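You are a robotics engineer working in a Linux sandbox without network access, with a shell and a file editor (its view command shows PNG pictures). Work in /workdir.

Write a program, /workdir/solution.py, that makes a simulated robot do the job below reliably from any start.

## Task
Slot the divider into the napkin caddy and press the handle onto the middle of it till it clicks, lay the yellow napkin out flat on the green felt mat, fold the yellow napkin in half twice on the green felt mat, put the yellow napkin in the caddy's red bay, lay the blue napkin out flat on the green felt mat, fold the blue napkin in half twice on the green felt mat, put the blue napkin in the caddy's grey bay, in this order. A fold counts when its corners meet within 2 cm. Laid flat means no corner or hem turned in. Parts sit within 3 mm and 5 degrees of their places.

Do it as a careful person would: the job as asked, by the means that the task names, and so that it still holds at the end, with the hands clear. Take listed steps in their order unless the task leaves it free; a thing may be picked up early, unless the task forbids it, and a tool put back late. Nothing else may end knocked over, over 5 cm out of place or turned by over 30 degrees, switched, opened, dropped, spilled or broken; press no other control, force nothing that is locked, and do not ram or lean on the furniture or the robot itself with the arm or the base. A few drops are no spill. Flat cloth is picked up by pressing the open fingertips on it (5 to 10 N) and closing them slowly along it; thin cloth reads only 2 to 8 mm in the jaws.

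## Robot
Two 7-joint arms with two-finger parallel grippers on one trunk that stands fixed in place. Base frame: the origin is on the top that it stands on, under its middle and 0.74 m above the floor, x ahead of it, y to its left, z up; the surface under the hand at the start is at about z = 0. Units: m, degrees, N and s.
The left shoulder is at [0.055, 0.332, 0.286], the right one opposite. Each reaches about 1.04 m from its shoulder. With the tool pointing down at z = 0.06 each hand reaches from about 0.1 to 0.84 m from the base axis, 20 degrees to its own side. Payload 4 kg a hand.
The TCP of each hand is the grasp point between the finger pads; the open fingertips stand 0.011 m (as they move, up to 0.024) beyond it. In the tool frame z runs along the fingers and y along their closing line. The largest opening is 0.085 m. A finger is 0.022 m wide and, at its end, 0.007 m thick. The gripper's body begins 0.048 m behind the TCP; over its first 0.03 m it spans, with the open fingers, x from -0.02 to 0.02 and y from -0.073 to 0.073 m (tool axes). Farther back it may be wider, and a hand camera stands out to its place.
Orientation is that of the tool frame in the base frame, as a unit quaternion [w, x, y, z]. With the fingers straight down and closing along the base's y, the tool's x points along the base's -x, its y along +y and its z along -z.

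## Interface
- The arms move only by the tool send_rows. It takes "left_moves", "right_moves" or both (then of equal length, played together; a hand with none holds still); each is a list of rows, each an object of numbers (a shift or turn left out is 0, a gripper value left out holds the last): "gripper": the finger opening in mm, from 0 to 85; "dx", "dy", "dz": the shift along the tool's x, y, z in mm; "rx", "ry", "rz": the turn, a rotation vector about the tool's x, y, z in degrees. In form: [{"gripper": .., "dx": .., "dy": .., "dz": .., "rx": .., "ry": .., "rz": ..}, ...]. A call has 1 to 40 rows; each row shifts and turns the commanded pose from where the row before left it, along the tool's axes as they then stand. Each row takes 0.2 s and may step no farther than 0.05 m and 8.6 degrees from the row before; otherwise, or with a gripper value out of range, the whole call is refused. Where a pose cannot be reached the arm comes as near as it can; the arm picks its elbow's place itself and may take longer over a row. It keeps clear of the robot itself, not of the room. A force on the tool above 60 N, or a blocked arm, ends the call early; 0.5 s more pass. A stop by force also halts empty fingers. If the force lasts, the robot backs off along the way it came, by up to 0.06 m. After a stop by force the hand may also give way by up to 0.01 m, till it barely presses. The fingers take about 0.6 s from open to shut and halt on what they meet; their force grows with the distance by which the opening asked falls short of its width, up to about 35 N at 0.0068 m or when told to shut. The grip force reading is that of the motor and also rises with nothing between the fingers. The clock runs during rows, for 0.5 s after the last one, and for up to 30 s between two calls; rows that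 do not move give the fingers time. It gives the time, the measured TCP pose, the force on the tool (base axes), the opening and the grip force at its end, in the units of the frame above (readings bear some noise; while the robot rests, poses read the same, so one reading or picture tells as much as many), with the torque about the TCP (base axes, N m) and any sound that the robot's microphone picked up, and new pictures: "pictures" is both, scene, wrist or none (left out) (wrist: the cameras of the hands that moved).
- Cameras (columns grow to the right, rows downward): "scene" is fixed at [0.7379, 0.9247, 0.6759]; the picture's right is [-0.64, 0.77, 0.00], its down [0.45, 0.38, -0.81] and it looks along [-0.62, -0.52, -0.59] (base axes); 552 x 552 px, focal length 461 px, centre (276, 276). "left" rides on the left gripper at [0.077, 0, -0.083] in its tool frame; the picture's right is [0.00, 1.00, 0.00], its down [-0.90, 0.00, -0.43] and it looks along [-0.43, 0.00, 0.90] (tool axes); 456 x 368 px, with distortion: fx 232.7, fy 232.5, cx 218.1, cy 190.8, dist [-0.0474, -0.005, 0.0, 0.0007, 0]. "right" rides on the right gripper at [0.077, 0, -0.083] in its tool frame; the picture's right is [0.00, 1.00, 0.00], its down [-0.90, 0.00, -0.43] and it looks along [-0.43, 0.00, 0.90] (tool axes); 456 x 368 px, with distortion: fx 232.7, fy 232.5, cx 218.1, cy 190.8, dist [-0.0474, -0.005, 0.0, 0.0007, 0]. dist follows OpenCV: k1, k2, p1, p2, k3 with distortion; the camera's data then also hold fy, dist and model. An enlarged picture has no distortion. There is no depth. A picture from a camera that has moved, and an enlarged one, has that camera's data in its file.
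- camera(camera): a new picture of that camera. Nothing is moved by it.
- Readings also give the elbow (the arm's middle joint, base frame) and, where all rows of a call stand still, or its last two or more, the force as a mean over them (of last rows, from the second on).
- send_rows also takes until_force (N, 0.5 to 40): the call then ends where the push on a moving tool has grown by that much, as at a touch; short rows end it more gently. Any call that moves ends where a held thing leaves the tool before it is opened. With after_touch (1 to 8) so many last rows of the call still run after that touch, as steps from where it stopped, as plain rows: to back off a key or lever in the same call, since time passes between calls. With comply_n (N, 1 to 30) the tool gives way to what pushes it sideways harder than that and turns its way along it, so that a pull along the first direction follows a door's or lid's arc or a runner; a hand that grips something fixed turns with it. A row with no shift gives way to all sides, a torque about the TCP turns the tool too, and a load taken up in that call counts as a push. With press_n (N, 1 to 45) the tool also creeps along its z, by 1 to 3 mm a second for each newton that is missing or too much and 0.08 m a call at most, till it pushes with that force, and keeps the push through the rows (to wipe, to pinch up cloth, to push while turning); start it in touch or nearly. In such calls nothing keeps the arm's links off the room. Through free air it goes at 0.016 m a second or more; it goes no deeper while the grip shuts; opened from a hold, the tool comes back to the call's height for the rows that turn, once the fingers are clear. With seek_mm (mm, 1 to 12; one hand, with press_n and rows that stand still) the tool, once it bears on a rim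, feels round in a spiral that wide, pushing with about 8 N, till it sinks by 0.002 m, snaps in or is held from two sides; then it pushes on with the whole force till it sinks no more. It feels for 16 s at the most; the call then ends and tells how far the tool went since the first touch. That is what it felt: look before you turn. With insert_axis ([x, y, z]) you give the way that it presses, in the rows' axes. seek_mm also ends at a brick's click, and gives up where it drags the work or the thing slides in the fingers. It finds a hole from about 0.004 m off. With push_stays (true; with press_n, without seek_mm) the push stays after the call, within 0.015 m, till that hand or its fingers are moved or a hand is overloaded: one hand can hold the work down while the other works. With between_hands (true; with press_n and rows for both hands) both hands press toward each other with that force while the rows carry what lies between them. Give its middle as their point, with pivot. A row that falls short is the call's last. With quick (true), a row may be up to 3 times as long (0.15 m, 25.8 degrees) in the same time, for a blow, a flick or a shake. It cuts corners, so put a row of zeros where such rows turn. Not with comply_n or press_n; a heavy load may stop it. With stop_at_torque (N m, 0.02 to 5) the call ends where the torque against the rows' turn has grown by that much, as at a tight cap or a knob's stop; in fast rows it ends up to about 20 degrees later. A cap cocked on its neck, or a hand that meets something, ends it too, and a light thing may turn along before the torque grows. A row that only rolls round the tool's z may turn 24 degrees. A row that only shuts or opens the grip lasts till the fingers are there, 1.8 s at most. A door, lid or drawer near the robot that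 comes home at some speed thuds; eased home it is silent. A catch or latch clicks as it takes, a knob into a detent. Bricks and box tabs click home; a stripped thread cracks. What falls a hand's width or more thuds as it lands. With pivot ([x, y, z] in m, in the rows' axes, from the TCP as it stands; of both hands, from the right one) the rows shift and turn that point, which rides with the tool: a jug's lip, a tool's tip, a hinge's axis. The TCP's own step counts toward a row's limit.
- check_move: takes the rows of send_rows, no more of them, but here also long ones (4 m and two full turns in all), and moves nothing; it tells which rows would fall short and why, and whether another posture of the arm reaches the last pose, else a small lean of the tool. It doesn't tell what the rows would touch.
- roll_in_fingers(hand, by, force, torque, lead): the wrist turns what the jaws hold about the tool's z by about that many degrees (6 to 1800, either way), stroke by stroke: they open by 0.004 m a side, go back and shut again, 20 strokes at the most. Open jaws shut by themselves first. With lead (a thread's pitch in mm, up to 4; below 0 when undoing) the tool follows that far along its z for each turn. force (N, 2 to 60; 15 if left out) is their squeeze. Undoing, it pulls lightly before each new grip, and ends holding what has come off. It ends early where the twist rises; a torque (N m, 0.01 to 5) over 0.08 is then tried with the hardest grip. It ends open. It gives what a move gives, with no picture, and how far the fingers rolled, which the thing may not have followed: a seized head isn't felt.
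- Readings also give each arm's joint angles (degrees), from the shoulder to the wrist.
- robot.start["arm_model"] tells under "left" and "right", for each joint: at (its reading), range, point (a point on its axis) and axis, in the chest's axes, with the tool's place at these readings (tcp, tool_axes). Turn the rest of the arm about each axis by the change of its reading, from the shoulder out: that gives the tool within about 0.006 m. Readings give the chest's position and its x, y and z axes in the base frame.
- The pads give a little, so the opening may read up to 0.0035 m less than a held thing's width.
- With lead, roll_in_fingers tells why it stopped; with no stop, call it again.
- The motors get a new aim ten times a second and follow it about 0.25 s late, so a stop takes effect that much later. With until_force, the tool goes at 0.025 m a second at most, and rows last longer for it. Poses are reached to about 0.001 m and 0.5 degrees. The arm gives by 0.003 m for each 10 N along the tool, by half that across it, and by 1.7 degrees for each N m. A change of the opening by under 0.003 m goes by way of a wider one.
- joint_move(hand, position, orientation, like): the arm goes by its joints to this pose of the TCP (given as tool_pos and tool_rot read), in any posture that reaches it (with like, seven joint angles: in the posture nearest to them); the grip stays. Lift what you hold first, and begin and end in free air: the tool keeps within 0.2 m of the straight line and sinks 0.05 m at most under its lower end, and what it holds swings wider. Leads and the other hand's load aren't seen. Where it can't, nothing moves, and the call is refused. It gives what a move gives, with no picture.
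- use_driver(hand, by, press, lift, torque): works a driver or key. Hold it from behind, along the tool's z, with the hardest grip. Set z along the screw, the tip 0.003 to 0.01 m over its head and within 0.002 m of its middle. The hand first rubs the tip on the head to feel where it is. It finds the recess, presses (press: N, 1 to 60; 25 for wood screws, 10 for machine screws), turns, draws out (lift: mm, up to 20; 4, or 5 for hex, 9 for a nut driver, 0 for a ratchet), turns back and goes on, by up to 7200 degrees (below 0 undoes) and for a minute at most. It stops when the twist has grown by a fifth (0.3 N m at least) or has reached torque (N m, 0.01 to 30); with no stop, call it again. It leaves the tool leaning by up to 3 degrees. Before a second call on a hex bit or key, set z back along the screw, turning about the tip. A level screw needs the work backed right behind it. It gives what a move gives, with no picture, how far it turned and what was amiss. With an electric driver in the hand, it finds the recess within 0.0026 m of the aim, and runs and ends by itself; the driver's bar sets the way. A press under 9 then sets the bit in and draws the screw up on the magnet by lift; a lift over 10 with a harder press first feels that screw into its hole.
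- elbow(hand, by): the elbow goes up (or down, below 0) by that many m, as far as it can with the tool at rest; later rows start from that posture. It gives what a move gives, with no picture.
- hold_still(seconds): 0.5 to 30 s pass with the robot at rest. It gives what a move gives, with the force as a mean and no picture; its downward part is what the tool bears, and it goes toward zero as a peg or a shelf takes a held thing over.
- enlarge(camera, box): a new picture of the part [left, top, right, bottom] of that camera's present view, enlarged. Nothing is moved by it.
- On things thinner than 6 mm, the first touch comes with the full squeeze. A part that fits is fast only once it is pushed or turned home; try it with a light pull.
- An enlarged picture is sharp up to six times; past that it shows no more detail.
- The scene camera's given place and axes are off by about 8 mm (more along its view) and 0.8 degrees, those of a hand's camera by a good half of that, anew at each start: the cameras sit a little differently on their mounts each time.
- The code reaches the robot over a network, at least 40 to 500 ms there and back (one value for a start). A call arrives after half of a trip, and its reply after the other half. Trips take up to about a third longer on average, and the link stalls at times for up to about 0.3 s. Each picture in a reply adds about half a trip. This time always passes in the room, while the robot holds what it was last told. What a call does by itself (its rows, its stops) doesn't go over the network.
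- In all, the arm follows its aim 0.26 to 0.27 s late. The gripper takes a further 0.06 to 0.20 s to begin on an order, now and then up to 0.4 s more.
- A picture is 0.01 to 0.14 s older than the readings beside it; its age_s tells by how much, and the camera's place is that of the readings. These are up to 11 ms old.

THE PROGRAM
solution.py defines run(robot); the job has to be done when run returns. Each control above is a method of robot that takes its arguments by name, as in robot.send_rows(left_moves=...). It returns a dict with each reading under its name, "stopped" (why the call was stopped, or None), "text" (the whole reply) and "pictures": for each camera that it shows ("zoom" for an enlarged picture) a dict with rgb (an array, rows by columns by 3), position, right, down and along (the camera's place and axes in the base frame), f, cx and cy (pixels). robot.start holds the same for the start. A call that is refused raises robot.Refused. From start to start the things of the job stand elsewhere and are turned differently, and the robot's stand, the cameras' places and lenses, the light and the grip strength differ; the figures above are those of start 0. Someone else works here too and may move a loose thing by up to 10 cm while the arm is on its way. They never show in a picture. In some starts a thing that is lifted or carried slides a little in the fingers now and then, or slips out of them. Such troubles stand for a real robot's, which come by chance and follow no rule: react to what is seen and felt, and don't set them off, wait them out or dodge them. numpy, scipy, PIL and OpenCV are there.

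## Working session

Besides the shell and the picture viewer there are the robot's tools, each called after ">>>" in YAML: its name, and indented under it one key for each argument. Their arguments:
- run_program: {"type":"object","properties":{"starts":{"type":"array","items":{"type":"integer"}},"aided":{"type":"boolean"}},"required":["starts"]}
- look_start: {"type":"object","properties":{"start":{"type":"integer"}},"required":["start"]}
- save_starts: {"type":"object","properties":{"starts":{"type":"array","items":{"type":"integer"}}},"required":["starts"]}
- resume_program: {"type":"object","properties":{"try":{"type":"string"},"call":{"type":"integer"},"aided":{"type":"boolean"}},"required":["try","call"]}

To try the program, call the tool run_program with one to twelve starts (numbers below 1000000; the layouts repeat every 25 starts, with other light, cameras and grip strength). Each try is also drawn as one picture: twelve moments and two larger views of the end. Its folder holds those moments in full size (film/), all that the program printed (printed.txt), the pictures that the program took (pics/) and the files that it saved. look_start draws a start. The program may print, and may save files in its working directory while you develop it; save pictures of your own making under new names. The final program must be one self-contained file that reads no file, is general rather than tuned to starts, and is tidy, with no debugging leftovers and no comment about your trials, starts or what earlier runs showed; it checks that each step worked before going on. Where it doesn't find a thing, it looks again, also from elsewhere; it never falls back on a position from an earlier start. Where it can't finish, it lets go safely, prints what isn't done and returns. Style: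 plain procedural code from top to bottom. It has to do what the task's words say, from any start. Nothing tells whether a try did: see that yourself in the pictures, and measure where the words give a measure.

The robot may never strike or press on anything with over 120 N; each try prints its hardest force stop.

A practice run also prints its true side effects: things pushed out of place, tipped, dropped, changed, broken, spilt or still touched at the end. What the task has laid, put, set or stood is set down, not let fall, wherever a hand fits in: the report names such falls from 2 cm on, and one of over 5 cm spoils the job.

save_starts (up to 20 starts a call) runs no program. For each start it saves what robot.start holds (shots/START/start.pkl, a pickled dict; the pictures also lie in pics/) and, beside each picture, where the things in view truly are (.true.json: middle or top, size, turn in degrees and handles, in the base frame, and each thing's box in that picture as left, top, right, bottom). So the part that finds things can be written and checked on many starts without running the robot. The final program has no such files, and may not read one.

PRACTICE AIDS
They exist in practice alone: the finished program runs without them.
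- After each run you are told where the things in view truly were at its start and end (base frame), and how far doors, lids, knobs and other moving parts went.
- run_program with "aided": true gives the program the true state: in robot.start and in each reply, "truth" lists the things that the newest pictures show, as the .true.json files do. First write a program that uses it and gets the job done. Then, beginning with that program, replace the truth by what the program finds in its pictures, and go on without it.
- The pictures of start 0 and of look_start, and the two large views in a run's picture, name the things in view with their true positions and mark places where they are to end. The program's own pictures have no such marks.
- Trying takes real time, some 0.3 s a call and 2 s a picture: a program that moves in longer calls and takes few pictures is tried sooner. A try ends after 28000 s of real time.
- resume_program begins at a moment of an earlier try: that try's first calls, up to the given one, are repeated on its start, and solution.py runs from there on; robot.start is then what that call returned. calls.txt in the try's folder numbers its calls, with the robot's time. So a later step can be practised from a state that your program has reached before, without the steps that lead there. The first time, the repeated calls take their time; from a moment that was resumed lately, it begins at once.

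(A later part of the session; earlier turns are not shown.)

View /workdir/view/a.png

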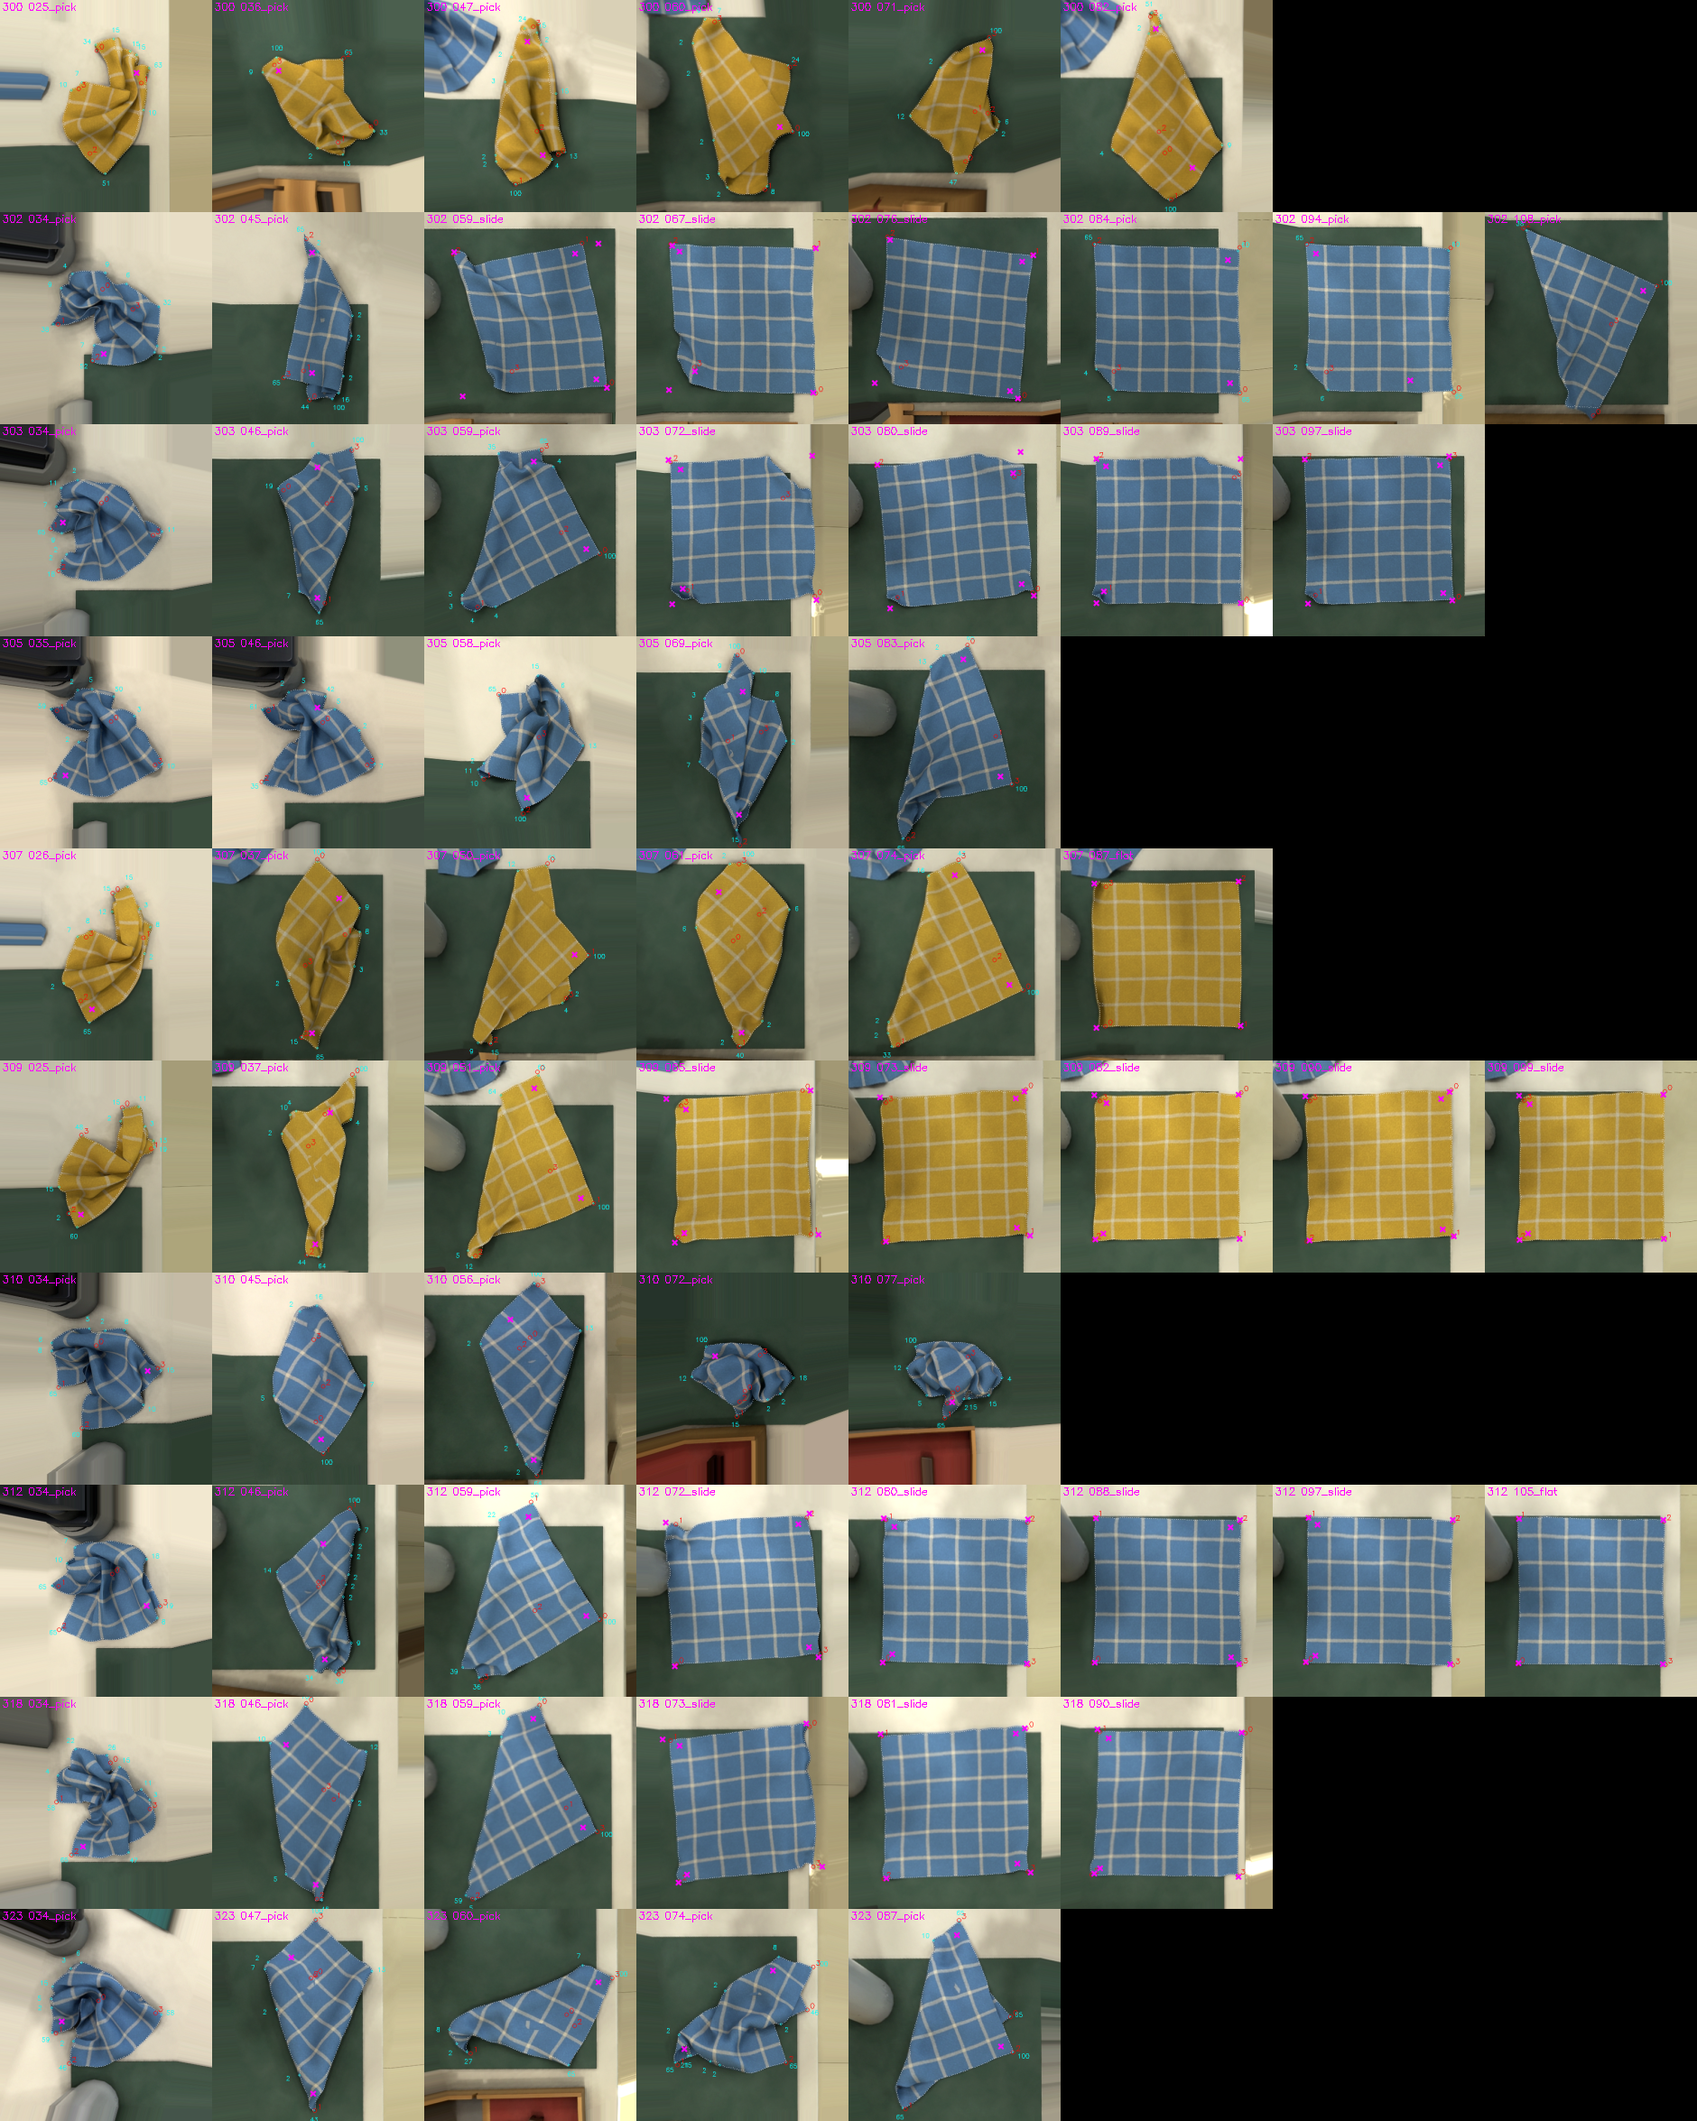

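```bash
cd /workdir && wc -l src/*.py && cat src/10_core.py
```

```text
  389 src/10_core.py
  251 src/20_vision.py
  118 src/30_survey.py
  260 src/40_caddy.py
  113 src/50_cloth.py
  256 src/60_spread.py
   38 src/80_run.py
   92 src/90_dev.py
  121 src/xlib.py
 1638 total
"""Assemble the napkin caddy, then spread, fold and stow the yellow and the blue napkin.

Lengths are in m and angles in degrees, in the robot's base frame. A hand's "stance" is
[x, y, z, yaw, lean_x, lean_y]: the place of its shut fingertips, the heading of its camera side,
and how far the fingers lean from straight down toward x and y. A "pose" is (TCP, rotation matrix).
"""
import cv2
import numpy as np
from scipy import ndimage
from scipy.optimize import least_squares
from scipy.spatial.transform import Rotation

HANDS = ("left", "right")
CAMERAS = ("left", "right", "scene")
OTHER = {"left": "right", "right": "left"}
UPPER_ARM, FOREARM, WRIST_TO_TCP, TCP_TO_TIP = 0.4208, 0.3143, 0.3095, 0.024
GIVE = np.array([0.00015, 0.00015, 0.0003])
CAMERA_AT = np.array([0.077, 0.0, -0.083])
CAMERA_AXES = np.array([[0, 1, 0], [-0.903, 0, -0.4296], [-0.4296, 0, 0.903]])
REST = {"left": np.array([0.2, 0.72, 0.22, 0, 0, 0]), "right": np.array([0.32, -0.02, 0.22, 60, 0, 0])}
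# Balls that cover a hand: x, y, z in the tool frame, and radius.
HAND_BALLS = np.array([
    [0, 0, 0.005, 0.022], [0, 0.02, -0.02, 0.026], [0, -0.02, -0.02, 0.026],
    [0, 0.042, -0.057, 0.028], [0, -0.042, -0.057, 0.028], [0, 0, -0.11, 0.046], [-0.032, 0, -0.09, 0.03],
    [0.079, 0, -0.089, 0.027], [0.06, 0.025, -0.14, 0.029], [0.06, -0.025, -0.14, 0.029],
    [0, 0, -0.16, 0.043], [0, 0, -0.21, 0.043], [0, 0, -0.26, 0.048], [0, 0, -0.31, 0.058]])
UP = np.array([0.0, 0.0, 1.0])

# The robot, its last reply, the poses it was last told, and what has been measured so far.
STATE = {}


class Setback(Exception):
    """A step did not work out; the caller looks again or gives up."""


# ---------------------------------------------------------------- geometry

def unit(vector):
    return np.asarray(vector, float) / max(np.linalg.norm(vector), 1e-12)


def heading(vector):
    return float(np.degrees(np.arctan2(vector[1], vector[0])))


def toward(angle):
    return np.array([np.cos(np.radians(angle)), np.sin(np.radians(angle))])


def wrap(angle, period=360):
    return (angle + period / 2) % period - period / 2


def turn(axes, angles):
    return Rotation.from_euler(axes, angles, degrees=True).as_matrix()


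def joined(pose, inner):
    """The pose that is given as inner in the axes of pose."""
    return pose[0] + pose[1] @ inner[0], pose[1] @ inner[1]


def inverse(pose):
    return -pose[1].T @ pose[0], pose[1].T


def stance(xy, z, yaw, lean=(0, 0)):
    return np.array([xy[0], xy[1], z, yaw, lean[0], lean[1]], float)


def at_height(s, z):
    return np.r_[s[:2], z, s[3:]]


def pose_of(stances):
    s = np.asarray(stances, float)
    zero = np.zeros(s.shape[:-1])
    lean = Rotation.from_rotvec(np.stack([s[..., 5], -s[..., 4], zero], -1), degrees=True)
    yaw = Rotation.from_rotvec(np.stack([zero, zero, s[..., 3]], -1), degrees=True)
    rot = (lean * yaw).as_matrix() * [1, -1, -1]
    return s[..., :3] - TCP_TO_TIP * rot[..., 2], rot


def stance_of(pose):
    pos, rot = pose
    lean = unit(rot[:2, 2]) * np.degrees(np.arccos(np.clip(-rot[2, 2], -1, 1)))
    upright = Rotation.from_rotvec([-lean[1], lean[0], 0], degrees=True).as_matrix() @ rot
    return np.r_[pos + TCP_TO_TIP * rot[:, 2], heading(upright[:, 0]), lean]


def drawn_back(s, by):
    """A stance shifted back along the fingers."""
    return np.r_[s[:3] - by * pose_of(s)[1][:, 2], s[3:]]


# ---------------------------------------------------------------- model of the arms

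def solve_arm(hand, pos, rot):
    """Elbow-up joint angles (without the third joint), elbows and wrists for arrays of poses."""
    shoulder = STATE["shoulder"][hand]
    wrist = pos - WRIST_TO_TCP * rot[:, :, 2]
    w = wrist - shoulder
    azimuth = np.arctan2(w[:, 1], w[:, 0])
    bend = np.arccos(np.clip(((w ** 2).sum(1) - UPPER_ARM ** 2 - FOREARM ** 2) / (2 * UPPER_ARM * FOREARM), -1, 1))
    pitch = (np.arctan2(np.hypot(w[:, 0], w[:, 1]), w[:, 2])
             - np.arctan2(FOREARM * np.sin(bend), UPPER_ARM + FOREARM * np.cos(bend)))
    elbow = shoulder + UPPER_ARM * np.c_[np.sin(pitch) * np.cos(azimuth), np.sin(pitch) * np.sin(azimuth), np.cos(pitch)]
    m = Rotation.from_euler("ZY", np.c_[azimuth, pitch + bend]).inv().as_matrix() @ rot * [-1, -1, 1]
    joints = np.c_[azimuth, pitch, bend, np.arctan2(m[:, 1, 2], m[:, 0, 2]),
                   np.arccos(np.clip(m[:, 2, 2], -1, 1)), np.arctan2(m[:, 2, 1], -m[:, 2, 0])]
    return np.degrees(joints), elbow, wrist


def poses_of_joints(hand, joints):
    upper = turn("ZY", joints[:, :2])
    fore = turn("ZY", np.c_[joints[:, 0], joints[:, 1] + joints[:, 2]])
    rot = fore @ turn("ZYZ", joints[:, 3:]) * [-1, -1, 1]
    reach = UPPER_ARM * upper[:, :, 2] + FOREARM * fore[:, :, 2] + WRIST_TO_TCP * rot[:, :, 2]
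    return STATE["shoulder"][hand] + reach, rot


def joints_at(hand, pose):
    return solve_arm(hand, pose[0][None], pose[1][None])[0][0]


def clearance(points):
    """How far points are from the caddy and what stands in it."""
    return np.min([np.ones(points.shape[:-1])] + [np.linalg.norm(np.maximum(np.abs((points - middle) @ axes) - half, 0), axis=-1)
                                                  for middle, axes, half in STATE["obstacles"]], 0)


def arm_body(hand, pos, rot):
    """For arrays of poses: the balls that cover the arm (centres, radii), its ease, and its joint angles.

    Ease is the least margin to a joint's end, the robot's columns, the table and the caddy:
    below 0 a pose is out of the question, from 1 on it is comfortable.
    """
    pos, rot = np.reshape(pos, (-1, 3)), np.reshape(rot, (-1, 3, 3))
    q, elbow, wrist = solve_arm(hand, pos, rot)
    shoulder = STATE["shoulder"][hand]
    grip = pos[:, None] + np.einsum("nij,kj->nki", rot, HAND_BALLS[:, :3])
    links = [wrist + (elbow - wrist) * k for k in (0.2, 0.4, 0.6, 0.8, 1)]
    links += [elbow + (shoulder - elbow) * k for k in (0.2, 0.4, 0.6, 0.8)]
    centres = np.concatenate([grip, np.stack(links, 1)], 1)
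    radii = np.r_[HAND_BALLS[:, 3], 0.05, 0.05, 0.05, 0.058, 0.068, 0.058, 0.055, 0.055, 0.06]
    outer, size = centres[:, :-5], radii[:-5]
    posts = [(s[:2], low, high, r) for s in STATE["shoulder"].values() for low, high, r in ((0, 0.3, 0.047), (0.27, 0.3, 0.066))]
    posts += [((0, 0), 0, 0.09, 0.05), ((-0.01, 0), 0, 2, 0.035)]
    gap, wide = np.full(len(pos), 1.0), size + 0.008 * (np.arange(len(size)) < 5)
    for xy, low, high, radius in posts:
        beyond = outer[..., 2] - np.clip(outer[..., 2], low, high)
        gap = np.minimum(gap, (np.hypot(np.linalg.norm(outer[..., :2] - xy, axis=2), beyond) - wide - radius).min(1))
    room = (np.minimum(outer[..., 2], clearance(outer)) - size)[:, 3:].min(1)
    ease = np.min([(q[:, 1] - 2) / 5, (143 - q[:, 2]) / 6, (q[:, 2] - 18) / 20, (135 - abs(q[:, 3])) / 40, (q[:, 4] - 5) / 14,
                   (113 - q[:, 4]) / 10, (168 - abs(q[:, 5])) / 25, (165 - abs(q[:, 0])) / 10,
                   (np.linalg.norm((wrist - shoulder)[:, :2], axis=1) - 0.14) / 0.06,
                   (gap - 0.014) / 0.016, (room - 0.002) / 0.01], 0)
    return centres, radii, ease, q


def gap_between(body, other):
    return (np.linalg.norm(body[0][:, :, None] - other[0][:, None], axis=3) - body[1][:, None] - other[1]).min((1, 2))


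def ease_of(tracks):
    """The least ease along tracks of poses that are played together; a hand without a track holds still."""
    bodies = {hand: arm_body(hand, *tracks.get(hand, STATE["aim"][hand])) for hand in HANDS}
    if any(np.abs(np.diff(bodies[hand][3], axis=0)).max(initial=0) > 90 for hand in tracks):
        return -1.0
    margins = [bodies[hand][2] for hand in tracks] + [(gap_between(*bodies.values()) - 0.008) / 0.025]
    # A track may begin in a tight spot as long as it gets no tighter.
    return min(m.min() if m[0] > 0.1 or len(m) == 1 else m.min() - m[0] + 0.1 for m in margins)


# ---------------------------------------------------------------- moving

def measured(hand):
    w, x, y, z = STATE["reply"][hand + "_tool_rot"]
    return np.array(STATE["reply"][hand + "_tool_pos"]), Rotation.from_quat([x, y, z, w]).as_matrix()


def opening(hand):
    return STATE["reply"][hand + "_grip_width"]


def force_on(hand):
    return np.array(STATE["reply"].get(hand + "_mean force", STATE["reply"][hand + "_contact_force"]))


def present(hand, near_yaw=0.0):
    s = stance_of(STATE["aim"][hand])
    s[3] = near_yaw + wrap(s[3] - near_yaw)
    return s


def send(rows, **options):
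    """Send rows ({hand: list}). After a stop or a press, the hands' aims are where they have got to."""
    STATE["reply"] = STATE["robot"].send_rows(**{hand + "_moves": rows[hand] for hand in rows}, **options)
    STATE["heard"] += str(STATE["reply"].get("heard", ""))
    STATE["grip"].update({hand: row["gripper"] for hand in rows for row in rows[hand] if "gripper" in row})
    if STATE["reply"]["stopped"] or "press_n" in options:
        for hand in rows:
            pos, rot = measured(hand)
            STATE["aim"][hand] = pos - rot @ (GIVE * (STATE["reply"][hand + "_contact_force"] @ rot)), rot
    return STATE["reply"]["stopped"]


def set_grip(hands, mm, wait=1):
    send({hand: [{"gripper": float(mm)}] + [{"dz": 0.0}] * wait for hand in hands})


def pause(hands, count=3):
    send({hand: [{"dz": 0.0}] * count for hand in hands})


def play(tracks, step=0.04, grip=None, settle=2, **options):
    """Follow finely sampled tracks of poses, easing in and out. Gives True if a touch ended the move."""
    cost = np.max([np.maximum(np.linalg.norm(np.diff(pos, axis=0), axis=1) / step,
                              Rotation.from_matrix(rot[:-1].transpose(0, 2, 1) @ rot[1:]).magnitude() / np.radians(7.5))
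                   for pos, rot in tracks.values()], 0)
    progress = np.r_[0, np.cumsum(cost + 1e-9)]
    ramp = [0.25, 0.6] if step > 0.006 else []
    speeds = np.array(ramp + [1.0] * int(max(1, np.ceil(progress[-1] - 2 * sum(ramp)))) + ramp[::-1])
    marks = np.interp(np.cumsum(speeds) / speeds.sum() * progress[-1], progress, np.arange(len(progress)))
    rows = {}
    for hand, (pos, rot) in tracks.items():
        p, r = STATE["aim"][hand]
        rows[hand] = []
        for mark in marks:
            i = min(int(mark), len(pos) - 2)
            p_next = pos[i] + (mark - i) * (pos[i + 1] - pos[i])
            r_next = rot[i] @ (Rotation.from_matrix(rot[i].T @ rot[i + 1]) ** (mark - i)).as_matrix()
            change = np.r_[r.T @ (p_next - p) * 1000, Rotation.from_matrix(r.T @ r_next).as_rotvec(degrees=True)]
            rows[hand].append(dict(zip(("dx", "dy", "dz", "rx", "ry", "rz"), change.tolist())))
            p, r = p_next, r_next
        rows[hand] += [{"dz": 0.0}] * settle
        if grip is not None:
            rows[hand][0]["gripper"] = float(grip)
    for first in range(0, len(marks) + settle, 40):
        stopped = send({hand: rows[hand][first:first + 40] for hand in rows}, **options)
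        if stopped and "until_force" in options and "as much as was asked" in stopped:
            return True
        if stopped:
            raise Setback(stopped)
    for hand, (pos, rot) in tracks.items():
        if np.linalg.norm(measured(hand)[0] - pos[-1]) > (0.012 if settle else 0.025):
            STATE["aim"].update({moved: measured(moved) for moved in tracks})
            raise Setback(f"the {hand} hand fell short of its aim")
        p, r = measured(hand)
        trust = 0.3 if settle else 0.0
        STATE["aim"][hand] = pos[-1] + trust * (p - pos[-1]), rot[-1] @ (Rotation.from_matrix(rot[-1].T @ r) ** trust).as_matrix()
    return False


def track_through(stances, samples=12):
    stances = np.array(stances)
    marks = np.linspace(0, len(stances) - 1, samples * (len(stances) - 1) + 1)
    return pose_of(np.stack([np.interp(marks, np.arange(len(stances)), column) for column in stances.T], 1))


def move(ways, **options):
    """Go in straight lines through stances ({hand: list}), both hands in step."""
    tracks = {hand: track_through([present(hand, way[0][3]), *way]) for hand, way in ways.items()}
    if ease_of(tracks) < -0.25:
        raise Setback("no clear way for the arms")
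    return play(tracks, **options)


def shift(hands, offset, **options):
    return move({hand: [present(hand) + np.r_[offset, 0, 0, 0]] for hand in hands}, **options)


def travel(goals, **options):
    """Bring hands to stances through free air, by the joints, on a way that keeps the arms apart."""
    now = {hand: joints_at(hand, STATE["aim"][hand]) for hand in goals}
    end = {hand: joints_at(hand, pose_of(goals[hand])) for hand in goals}
    floor = {hand: min(present(hand)[2], goals[hand][2], 0.11) - 0.012 for hand in goals}
    routes = {}
    for hand in goals:
        a, b, rest = now[hand], end[hand], joints_at(hand, pose_of(REST[hand]))
        a_high, b_high = (joints_at(hand, pose_of(at_height(s, max(s[2], 0.17)))) for s in (present(hand), goals[hand]))
        routes[hand] = []
        for way in ([a, b], [a, a_high, b_high, b], [a, rest, rest, b]):
            for timing in ((0, 1), (0, 0.55), (0.45, 1)):
                marks = np.interp(np.linspace(0, 1, 97), timing, (0, len(way) - 1))
                track = poses_of_joints(hand, np.stack([np.interp(marks, range(len(way)), j) for j in np.array(way).T], 1))
                tips = track[0] + TCP_TO_TIP * track[1][:, :, 2]
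                if tips[:, 2].min() > floor[hand] and clearance(tips).min() > min(0.025, *(0.7 * clearance(tips[[0, -1]]))):
                    routes[hand].append(track)
    best, best_ease = None, 0.0
    for choice in sorted(np.ndindex(*[len(r) for r in routes.values()]), key=sum):
        tracks = {hand: routes[hand][i] for hand, i in zip(routes, choice)}
        ease = min(ease_of(tracks), 0.6)
        if ease > best_ease + (0.1 if best else 0):
            best, best_ease = tracks, ease
        if best_ease >= 0.5:
            break
    if best is None:
        raise Setback("no clear way for the arms")
    play(best, **options)
    for hand in goals:
        if np.linalg.norm(STATE["reply"][hand + "_elbow"] - solve_arm(hand, *best[hand])[1][-1]) > 0.11:
            STATE["reply"] = STATE["robot"].elbow(hand=hand, by=0.15)


def easiest(hand, stances, costs, other=None):
    """The stance that is cheapest and comfortable, with the other hand where it is or at the given stance."""
    body = arm_body(hand, *pose_of(stances))
    other_pose = STATE["aim"][OTHER[hand]] if other is None else pose_of(other)
    ease = np.minimum(body[2], (gap_between(body, arm_body(OTHER[hand], *other_pose)) - 0.008) / 0.025)
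    way = np.abs(body[3] - joints_at(hand, STATE["aim"][hand])).max(1)
    total = np.where(ease > 0.1, np.array(costs) + 2 * np.maximum(1 - ease, 0) + way / 300, np.inf)
    if not np.isfinite(total.min()):
        raise Setback(f"out of the {hand} hand's reach")
    return np.array(stances[int(total.argmin())])


def variants(wanted, slack):
    """Stances near a wanted one, with their departures from it and what these cost.

    slack tells how many degrees matter little: of twist, of lean about the closing line, and of lean along it.
    """
    steps = [np.linspace(-2, 2, count) if amount else [0] for amount, count in zip(slack, (5, 11, 7))]
    units = np.array(np.meshgrid(*steps)).reshape(3, -1).T
    away = units * slack
    yaw = wanted[3] + away[:, 0]
    lean = wanted[4:] + away[:, 1:2] * toward(yaw).T + away[:, 2:] * toward(yaw + 90).T
    return np.c_[np.tile(wanted[:3], (len(away), 1)), yaw, lean], away, (units ** 2).sum(1)


def cheapest_chain(stages, extra):
    """One variant from each stage, so that their costs and the changes between them add up to the least."""
    total, pointers = stages[0]["cost"] + extra[0], []
    for stage, more in zip(stages[1:], extra[1:]):
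        through = total[:, None] + stage["change"]
        pointers.append(through.argmin(0))
        total = through.min(0) + stage["cost"] + more
    chain = [int(total.argmin())]
    for pointer in pointers[::-1]:
        chain.insert(0, int(pointer[chain[0]]))
    return chain, total.min()


def fit_ways(wanted, slacks, flips=(0, 180)):
    """Twist and lean the wanted stances ({hand: list}) till the arms can pass through them in step.

    A flip turns a hand about its fingers for the whole way; a hand without stances is at rest.
    Gives the cost and the ways, or (inf, None).
    """
    def strain(ease):
        return 3 * np.clip(1 - ease, 0, 1) ** 2 + 30 * np.maximum(0.2 - ease, 0)

    def stages_of(hand, flip):
        stages = []
        for s, slack in zip(wanted[hand], slacks):
            stances, away, cost = variants(s + [0, 0, 0, flip, 0, 0], slack)
            centres, radii, ease, joints = arm_body(hand, *pose_of(stances))
            for body in resting:
                ease = np.minimum(ease, (gap_between((centres, radii), body) - 0.008) / 0.025)
            keep = ease >= min(0, ease.max())
            stage = {"stances": stances[keep], "away": away[keep], "joints": joints[keep], "body": (centres[keep], radii),
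                     "cost": (cost + strain(ease))[keep]}
            if stages:
                stage["change"] = (((stages[-1]["away"][:, None] - stage["away"]) / 25) ** 2).sum(2) + (
                    np.abs(stages[-1]["joints"][:, None] - stage["joints"]).max(2) / 70) ** 4
            stages.append(stage)
        return stages

    resting = [arm_body(hand, *pose_of(REST[hand])) for hand in HANDS if hand not in wanted]
    options = {hand: [stages_of(hand, flip) for flip in flips] for hand in wanted}
    best = np.inf, None
    for choice in np.ndindex(*[len(flips)] * len(wanted)):
        stages = {hand: options[hand][i] for hand, i in zip(wanted, choice)}
        chains = {hand: cheapest_chain(stages[hand], [0] * len(slacks)) for hand in wanted}
        if sum(cost for _, cost in chains.values()) > best[0]:
            continue
        for hand, weight in zip(HANDS * 3, (0.03, 0.1, 0.3, 1, 1, 1)) if len(wanted) == 2 else ():
            others = [(stage["body"][0][i:i + 1], stage["body"][1]) for stage, i in zip(stages[OTHER[hand]], chains[OTHER[hand]][0])]
            chains[hand] = cheapest_chain(stages[hand], [weight * strain((gap_between(stage["body"], other) - 0.008) / 0.025)
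                                                         for stage, other in zip(stages[hand], others)])
        ways = {hand: [stage["stances"][i] for stage, i in zip(stages[hand], chains[hand][0])] for hand in wanted}
        cost = sum(cost for _, cost in chains.values())
        bodies = [arm_body(hand, *track_through(way, 3)) for hand, way in ways.items()]
        if cost < best[0] and min(body[2].min() for body in bodies) > -0.1 and gap_between(*bodies, *resting).min() > 0.008:
            best = cost, ways
    return best
```

```bash
cd /workdir && cat src/60_spread.py src/80_run.py
```

```text
# ---------------------------------------------------------------- laying a napkin out flat

PINCH_MM = 44
# How far the table reaches beyond the mat's middle.
TABLE_FRONT = 0.22
LAYING_SLACK = [(18, 22, 22)] * 4 + [(18, 22, 18)] * 2


def stages(ways, first, last=None):
    return {hand: way[first:last] for hand, way in ways.items()}


def on_pad_edge(s):
    """Shift a stance so that the fingertips' lower edge, not their middle, is at its place."""
    across = pose_of(s)[1][:, 0]
    return s + np.r_[0.009 * np.clip(across[2] / 0.17, -1, 1) * across, 0, 0, 0]


def touch_down(ways, width, press):
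    """Come down from the second stance of each way to the first, and press there; a hand without a way keeps aside."""
    travel({hand: ways[hand][1] if hand in ways else REST[hand] for hand in HANDS}, grip=width, settle=0)
    move({hand: [on_pad_edge(way[0]) + np.r_[up * UP, 0, 0, 0] for up in (0.03, 0.003)] for hand, way in ways.items()}, step=0.02, settle=1)
    for _ in range(5):
        send({hand: [{"dz": 0.0}] * 3 for hand in ways}, press_n=press)
        if all(STATE["reply"][hand + "_contact_force"][2] > 0.6 * press for hand in ways):
            return
    raise Setback("the fingertips felt no table")


def check_hold(hands):
    for hand in hands:
        if opening(hand) < 0.0006:
            raise Setback(f"the {hand} hand has no cloth")


def pinch(ways, width=PINCH_MM, press=6):
    """Press the open fingertips on the cloth and shut them along it."""
    touch_down(ways, width, press)
    rows = [{"gripper": float(mm)} for mm in np.linspace(width, 0, round(width / 12) + 1)[1:]] + [{"dz": 0.0}]
    send(dict.fromkeys(ways, rows), press_n=press)
    check_hold(ways)


def let_go(ways):
    """Open a little and leave the cloth by these ways."""
    set_grip(ways, 28)
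    move(ways, step=0.018, settle=0)


def flat_middle():
    """Where the flat napkin's middle belongs: on the mat, and with its corners clear of the left column."""
    mat, column = STATE["mat"][0], STATE["shoulder"]["left"]
    return np.array([max(mat[0] + 0.015, column[0] + 0.19), np.clip(column[1] + 0.058, mat[1] - 0.033, mat[1])])


def laying_stances(span, way, skew, yaws):
    """Both hands' stances from holding the cloth up to leaving it, drawn along x (way: +1 or -1) over the mat."""
    mat, home = STATE["mat"][0], flat_middle()
    depth = np.interp(span, (0.25, 0.3), (0.25, 0.22))
    if way < 0:
        start, end, low = mat[0] + TABLE_FRONT + 0.035, max(home[0] - 0.105, mat[0] + 0.165 - depth), depth - 0.03
    else:
        start, end, low = home[0] - 0.095, mat[0] + TABLE_FRONT - 0.018, depth - 0.002
    y = home[1] - 0.005 - max(0, 0.122 - span / 2)
    path = ((start, depth + 0.04), (start, low), ((start + end) / 2, low / 2 + 0.015 * way), (end - way * 0.04, 0.03), (end, 0.012), (end + 0.005, 0.08))
    return {hand: [stance((x + max(0, sign * skew), y + sign * np.sqrt(span ** 2 - skew ** 2) / 2), z, yaws[hand]) for x, z in path]
            for hand, sign in (("left", 1), ("right", -1))}


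def plan_pair(points, body, skew):
    """The ways on which two hands pinch these points (left, right), lift the napkin and lay it down; skew sets the left ahead."""
    line, middle = points[0] - points[1], np.mean(points, 0)
    swing, span = wrap(90 - np.degrees(skew / 0.3) - heading(line)), np.linalg.norm(line) - 0.012
    if abs(swing) > 115:
        return np.inf, None
    way = 1 if skew == 0 and (body - middle) @ toward(heading(line) - 90) < 0 else -1
    if DEV.get("flip"): way = -1  # DEV
    wanted = laying_stances(span, way, skew, dict.fromkeys(HANDS, heading(line) + swing))
    hang = (wanted["left"][0] + wanted["right"][0])[:2] / 2
    for hand, point, sign in zip(HANDS, points, (1, -1)):
        wanted[hand][:0] = [stance(point, MAT_TOP, heading(line))] + [
            stance(middle + k * (hang - middle) + sign * span / 2 * toward(heading(line) + k * swing), z, heading(line) + k * swing)
            for k, z in ((0, 0.09), (0.45, 0.24))]
    cost, ways = fit_ways(wanted, [(10, 18, 0), (12, 20, 10), (18, 22, 22)] + LAYING_SLACK)
    return cost + abs(swing) / 60, lambda: spread_by_pair(ways, way, skew)


def spread_by_pair(ways, way, skew):
    """Lift the napkin by two points, draw it taut between them, and lay it down. Gives its middle and the way it trails."""
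    pinch(ways)
    move(stages(ways, 1, 4), step=0.03)
    check_hold(HANDS)
    line = (present("left") - present("right"))[:3]
    slack = (0.3 if skew else 0.245) - np.linalg.norm(line)
    if slack > 0.02 and abs(force_on("left")[1] - force_on("right")[1]) < 3:
        shift(["left"], slack * unit(line), step=0.0025, until_force=2, settle=0)
        span = np.linalg.norm((present("left") - present("right"))[:3]) - 0.008
        ways = fit_ways(laying_stances(span, way, skew, {hand: ways[hand][3][3] for hand in HANDS}), LAYING_SLACK, (0,))[1] or ways
    dev_snap("hang", np.r_[(ways["left"][-6] + ways["right"][-6])[:2] / 2, 0.16], 0.2)  # DEV
    check_hold(HANDS)
    move(stages(ways, -6, -1), step=0.025)
    check_hold(HANDS)
    let_go(stages(ways, -1))
    return (ways["left"][-2] + ways["right"][-2])[:2] / 2 - (0.11 * way, 0), np.array([-way, 0])


def plan_trail(hand, tip):
    """The way on which one hand lifts the napkin clear by a tip and trails it out."""
    grasp, mat, sign = stance(tip["grasp"], MAT_TOP, heading(tip["inward"])), STATE["mat"][0], 1 if hand == "left" else -1
    end = np.array([mat[0] / 2 + 0.19, mat[1] - 0.07 + sign * 0.2])
    twist = np.clip(wrap(-90 * sign - grasp[3]), -70, 70)
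    wanted = [grasp, at_height(grasp, 0.12)] + [stance(end - (0, sign * back), z, grasp[3] + twist)
                                                for back, z in ((0.2, 0.36), (0.4, 0.36), (0.21, 0.17), (0.05, 0.025), (0, 0.012), (0, 0.08))]
    cost, ways = fit_ways({hand: wanted}, [(20, 20, 0), (25, 20, 20)] + [(40, 30, 30)] * 3 + [(40, 20, 20)] * 3)
    return cost, lambda: trail(ways, end, np.array([0, -sign]))


def trail(ways, end, back):
    """Gives the napkin's middle and the way it trails."""
    pinch(ways)
    move(stages(ways, 1, 4), step=0.035, settle=3)
    check_hold(ways)
    move(stages(ways, 4, -1), step=0.03)
    check_hold(ways)
    let_go(stages(ways, -1))
    return end + 0.17 * back, back


def moves_for(napkin, tips):
    """The moves that may open the napkin further: their worth, the points they pinch, and their planners.

    Trailed by any tip, a heap ends in one of its own corners. Laid down by the far end and a point
    beside that corner, it shows a whole hem in one layer. Laid down by that hem, it lies open.
    """
    line, body, moves = napkin["outline"], napkin["middle"], []

    def pair(worth, a, b, skew):
        moves.append((worth, [a, b], [lambda: plan_pair([a, b], body, skew), lambda: plan_pair([b, a], body, -skew)]))

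    for tip in tips:
        moves.append((0.2 * tip["score"], [tip["grasp"]], [lambda hand=hand, tip=tip: plan_trail(hand, tip) for hand in HANDS]))
        far = max(tips, key=lambda other: np.linalg.norm(other["at"] - tip["at"]))
        axis = far["at"] - tip["at"]
        for side in (1, -1):
            beside = line[(tip["index"] + side * DEV.get("beside", 75)) % len(line)]
            aside = abs((beside - tip["at"]) @ toward(heading(axis) + 90))
            worth = tip["score"] * np.interp(np.linalg.norm(axis), (0.26, 0.31), (0, 1)) * np.interp(aside, (0.015, 0.06), (0.2, 0.35))
            pair(worth, beside + 0.016 * inward_at(napkin, beside) + 0.008 * unit(axis), far["grasp"], 0.06)
        for other in tips:
            hem, chord = np.roll(line, -tip["index"], 0)[:(other["index"] - tip["index"]) % len(line)], other["at"] - tip["at"]
            worth = np.interp(np.linalg.norm(chord), (0.205, 0.255, 0.283, 0.3), (0, 1, 1, 0))
            worth *= np.interp(np.abs((hem - tip["at"]) @ toward(heading(chord) + 90)).max(initial=0), (0.018, 0.04), (1, 0))
            worth *= np.interp([tip["angle"], other["angle"]], (52, 74, 115, 150), (0, 1, 1, 0.5)).prod()
            pair(1.3 * worth * np.sqrt(tip["score"] * other["score"]), tip["grasp"], other["grasp"], 0)
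    return moves


def open_up(napkin, memory):
    """Make the most promising move that is within reach."""
    tips = tips_of(napkin)
    if tips and memory["trailed"] is not None:
        max(tips, key=lambda tip: tip["at"] @ memory["trailed"])["score"] = 1.0

    def free(point):
        return (clearance(np.r_[point, 0]) > 0.035 and point[0] < STATE["mat"][0][0] + TABLE_FRONT - 0.01
                and np.linalg.norm(napkin["others"] - point, axis=1).min(initial=1) > 0.033)

    moves = [(worth * 0.6 ** sum(np.linalg.norm(point - place) < 0.02 for point in points for place in memory["missed"]), points, planners)
             for worth, points, planners in moves_for(napkin, tips) if worth > 0 and all(map(free, points))]
    for worth, points, planners in sorted(moves, key=lambda entry: -entry[0])[:14]:
        cost, act = min((planner() for planner in planners), key=lambda plan: plan[0])
        dev_log("choice", worth, points, cost)  # DEV
        if cost < 60:
            dev_napkin("pick", napkin, DEV["colour"], points, tips)  # DEV
            memory.update(missed=memory["missed"] + memory["tried"], tried=points)
            near, trailed = act()
            memory.update(near=near, trailed=trailed, missed=[], tried=[], slides=0)
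            return
    raise Setback("no tip of the napkin is within reach")


def square_round_napkin(napkin):
    """The corners of the square that the napkin would fill if it lay flat, and by how much the cloth falls short of it."""
    line = napkin["outline"][::4]

    def misses(x):
        beyond = np.abs((line - x[:2]) @ turn("z", 500 * x[2])[:2, :2]).max(1) - SIDE / 2
        return np.r_[beyond, np.repeat(np.maximum(beyond, 0), 3)]

    middle, _, angle = cv2.minAreaRect((line * 1000).astype(np.float32))
    x = least_squares(misses, np.r_[np.array(middle) / 1000, angle / 500], loss="soft_l1", f_scale=0.002).x
    square = x[:2] + SIDE / np.sqrt(2) * toward(500 * x[2] + np.arange(45, 360, 90)).T
    rim = np.linspace(square, np.roll(square, -1, 0), 20).reshape(-1, 2)
    return square, np.linalg.norm(rim[:, None] - napkin["outline"], axis=2).min(1).max()


def slide(paths, press=3.5):
    """Press shut fingertips on the cloth and draw it along the table ({hand: (from, to)})."""
    plans = [fit_ways({hand: [stance(point, z, yaw) for point in path for z in (MAT_TOP, 0.06)] for hand, path in paths.items()},
                      [(40, 20, 15)] * 4) for yaw in (0, 90)]
    cost, ways = min(plans, key=lambda plan: plan[0])
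    dev_log("slide", cost, paths)  # DEV
    if ways is None:
        raise Setback("that part of the napkin is out of reach")
    touch_down(ways, 0, press)
    move({hand: [present(hand, way[0][3]) + way[2] - way[0]] for hand, way in ways.items()}, step=0.007, press_n=press, settle=0)
    move(stages(ways, 3), step=0.02, settle=0)


def smooth(napkin, square):
    """Draw the napkin to or fro by two corners, spreading them: wrinkles come out, and what is tucked under rolls out behind."""
    home, front = flat_middle(), STATE["mat"][0][0] + TABLE_FRONT
    stops = {-1: home[0] - SIDE / 2 + 0.018, 1: front - 0.015}
    way = 1 if square[:, 0].mean() < (stops[1] + stops[-1]) / 2 else -1
    inner = cv2.erode(napkin["mask"].astype(np.uint8), cv2.getStructuringElement(cv2.MORPH_ELLIPSE, (37, 27)))
    inner = napkin["origin"] + CELL * np.argwhere(inner)[:, ::-1]
    inner = inner[inner[:, 0] < stops[1]]
    corners = [square[np.argmax(square @ (way, sign))] for sign in (1, -1)]
    starts = [inner[np.linalg.norm(inner - corner, axis=1).argmin()] for corner in corners]
    span = np.linalg.norm(starts[0] - starts[1])
    span += np.clip(0.6 * (SIDE - 0.023 - span), 0, 0.03)
    dev_napkin("slide", napkin, DEV["colour"], [*square, *starts], [])  # DEV
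    slide({"left": (starts[0], (stops[way], home[1] - SIDE / 2 + 0.013 + span)),
           "right": (starts[1], (stops[way], home[1] - SIDE / 2 + 0.013))})


def flatten_once(colour, memory):
    """Look at the napkin; give its corners if it lies flat on the mat, or else make one move toward that."""
    near, memory["near"] = memory["near"], None
    napkin = look_at_napkin(colour, near)
    memory["near"] = napkin["middle"]
    square, gap = square_round_napkin(napkin)
    share = napkin["area"] / SIDE ** 2
    DEV["colour"] = colour; dev_truth(colour + " napkin"); dev_log("share", share, "gap", gap, "off", beyond_mat(square).max(), "whole", napkin["whole"]); dev_mark("look")  # DEV
    if gap < 0.011 and share > 0.95 and beyond_mat(square).max() < 0.006:
        dev_napkin("flat", napkin, colour, square, [])  # DEV
        return square
    if gap < 0.075 and share > 0.62 and memory["slides"] < (5 if gap < 0.025 else 3):
        memory.update(slides=memory["slides"] + 1, trailed=None, near=flat_middle() + (0.02, 0))
        smooth(napkin, square)
    else:
        open_up(napkin, memory)
    return None


def lay_flat(colour):
    """Open the napkin up and smooth it till it fills a square on the mat. Gives that square's corners."""
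    memory = {"near": None, "trailed": None, "missed": [], "tried": [], "slides": 0}
    for _ in range(30):
        if STATE["reply"]["t"] > DEV.get("until", 1e9): break  # DEV
        square = attempt(flatten_once, colour, memory)
        if square is not None:
            return square
    raise Setback(f"the {colour} napkin does not come to lie flat")


# ---------------------------------------------------------------- the job

def clear_hands():
    """Set down over the table what the hands hold, let go of it, and lift them."""
    holding = [hand for hand in HANDS if STATE["grip"][hand] == 0 and opening(hand) > 0.0005]
    back = max([0] + [present(hand)[0] - STATE["mat"][0][0] - 0.1 for hand in holding if present(hand)[2] > 0.05])
    if back > 0 and STATE["fitted"] == 2:
        play({hand: track_through([present(hand), present(hand) - [back, 0, 0, 0, 0, 0]]) for hand in HANDS}, step=0.02)
    if holding:
        play({hand: track_through([present(hand), at_height(present(hand), min(0.015, present(hand)[2]))]) for hand in holding},
             step=0.005, until_force=6)
    for hand in holding:
        set_grip([hand], min(85, 1000 * opening(hand) + 25))
    play({hand: track_through([present(hand), at_height(present(hand), max(0.13, present(hand)[2]))]) for hand in HANDS}, step=0.02)


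def attempt(step, *arguments):
    """What a step gives, or None if it meets a setback; then the hands let go."""
    try:
        return step(*arguments)
    except (Setback, STATE["robot"].Refused) as setback:
        dev_error()  # DEV
        print("Setback:", setback)
    for _ in range(3):
        try:
            clear_hands()
            break
        except (Setback, STATE["robot"].Refused) as setback:
            dev_error()  # DEV
            print("Setback while letting go:", setback)
    return None


def succeeds(step, *arguments):
    """Try a step a few times, each time from a new look."""
    return any(attempt(lambda: step(*arguments) or True) for _ in range(5))
```

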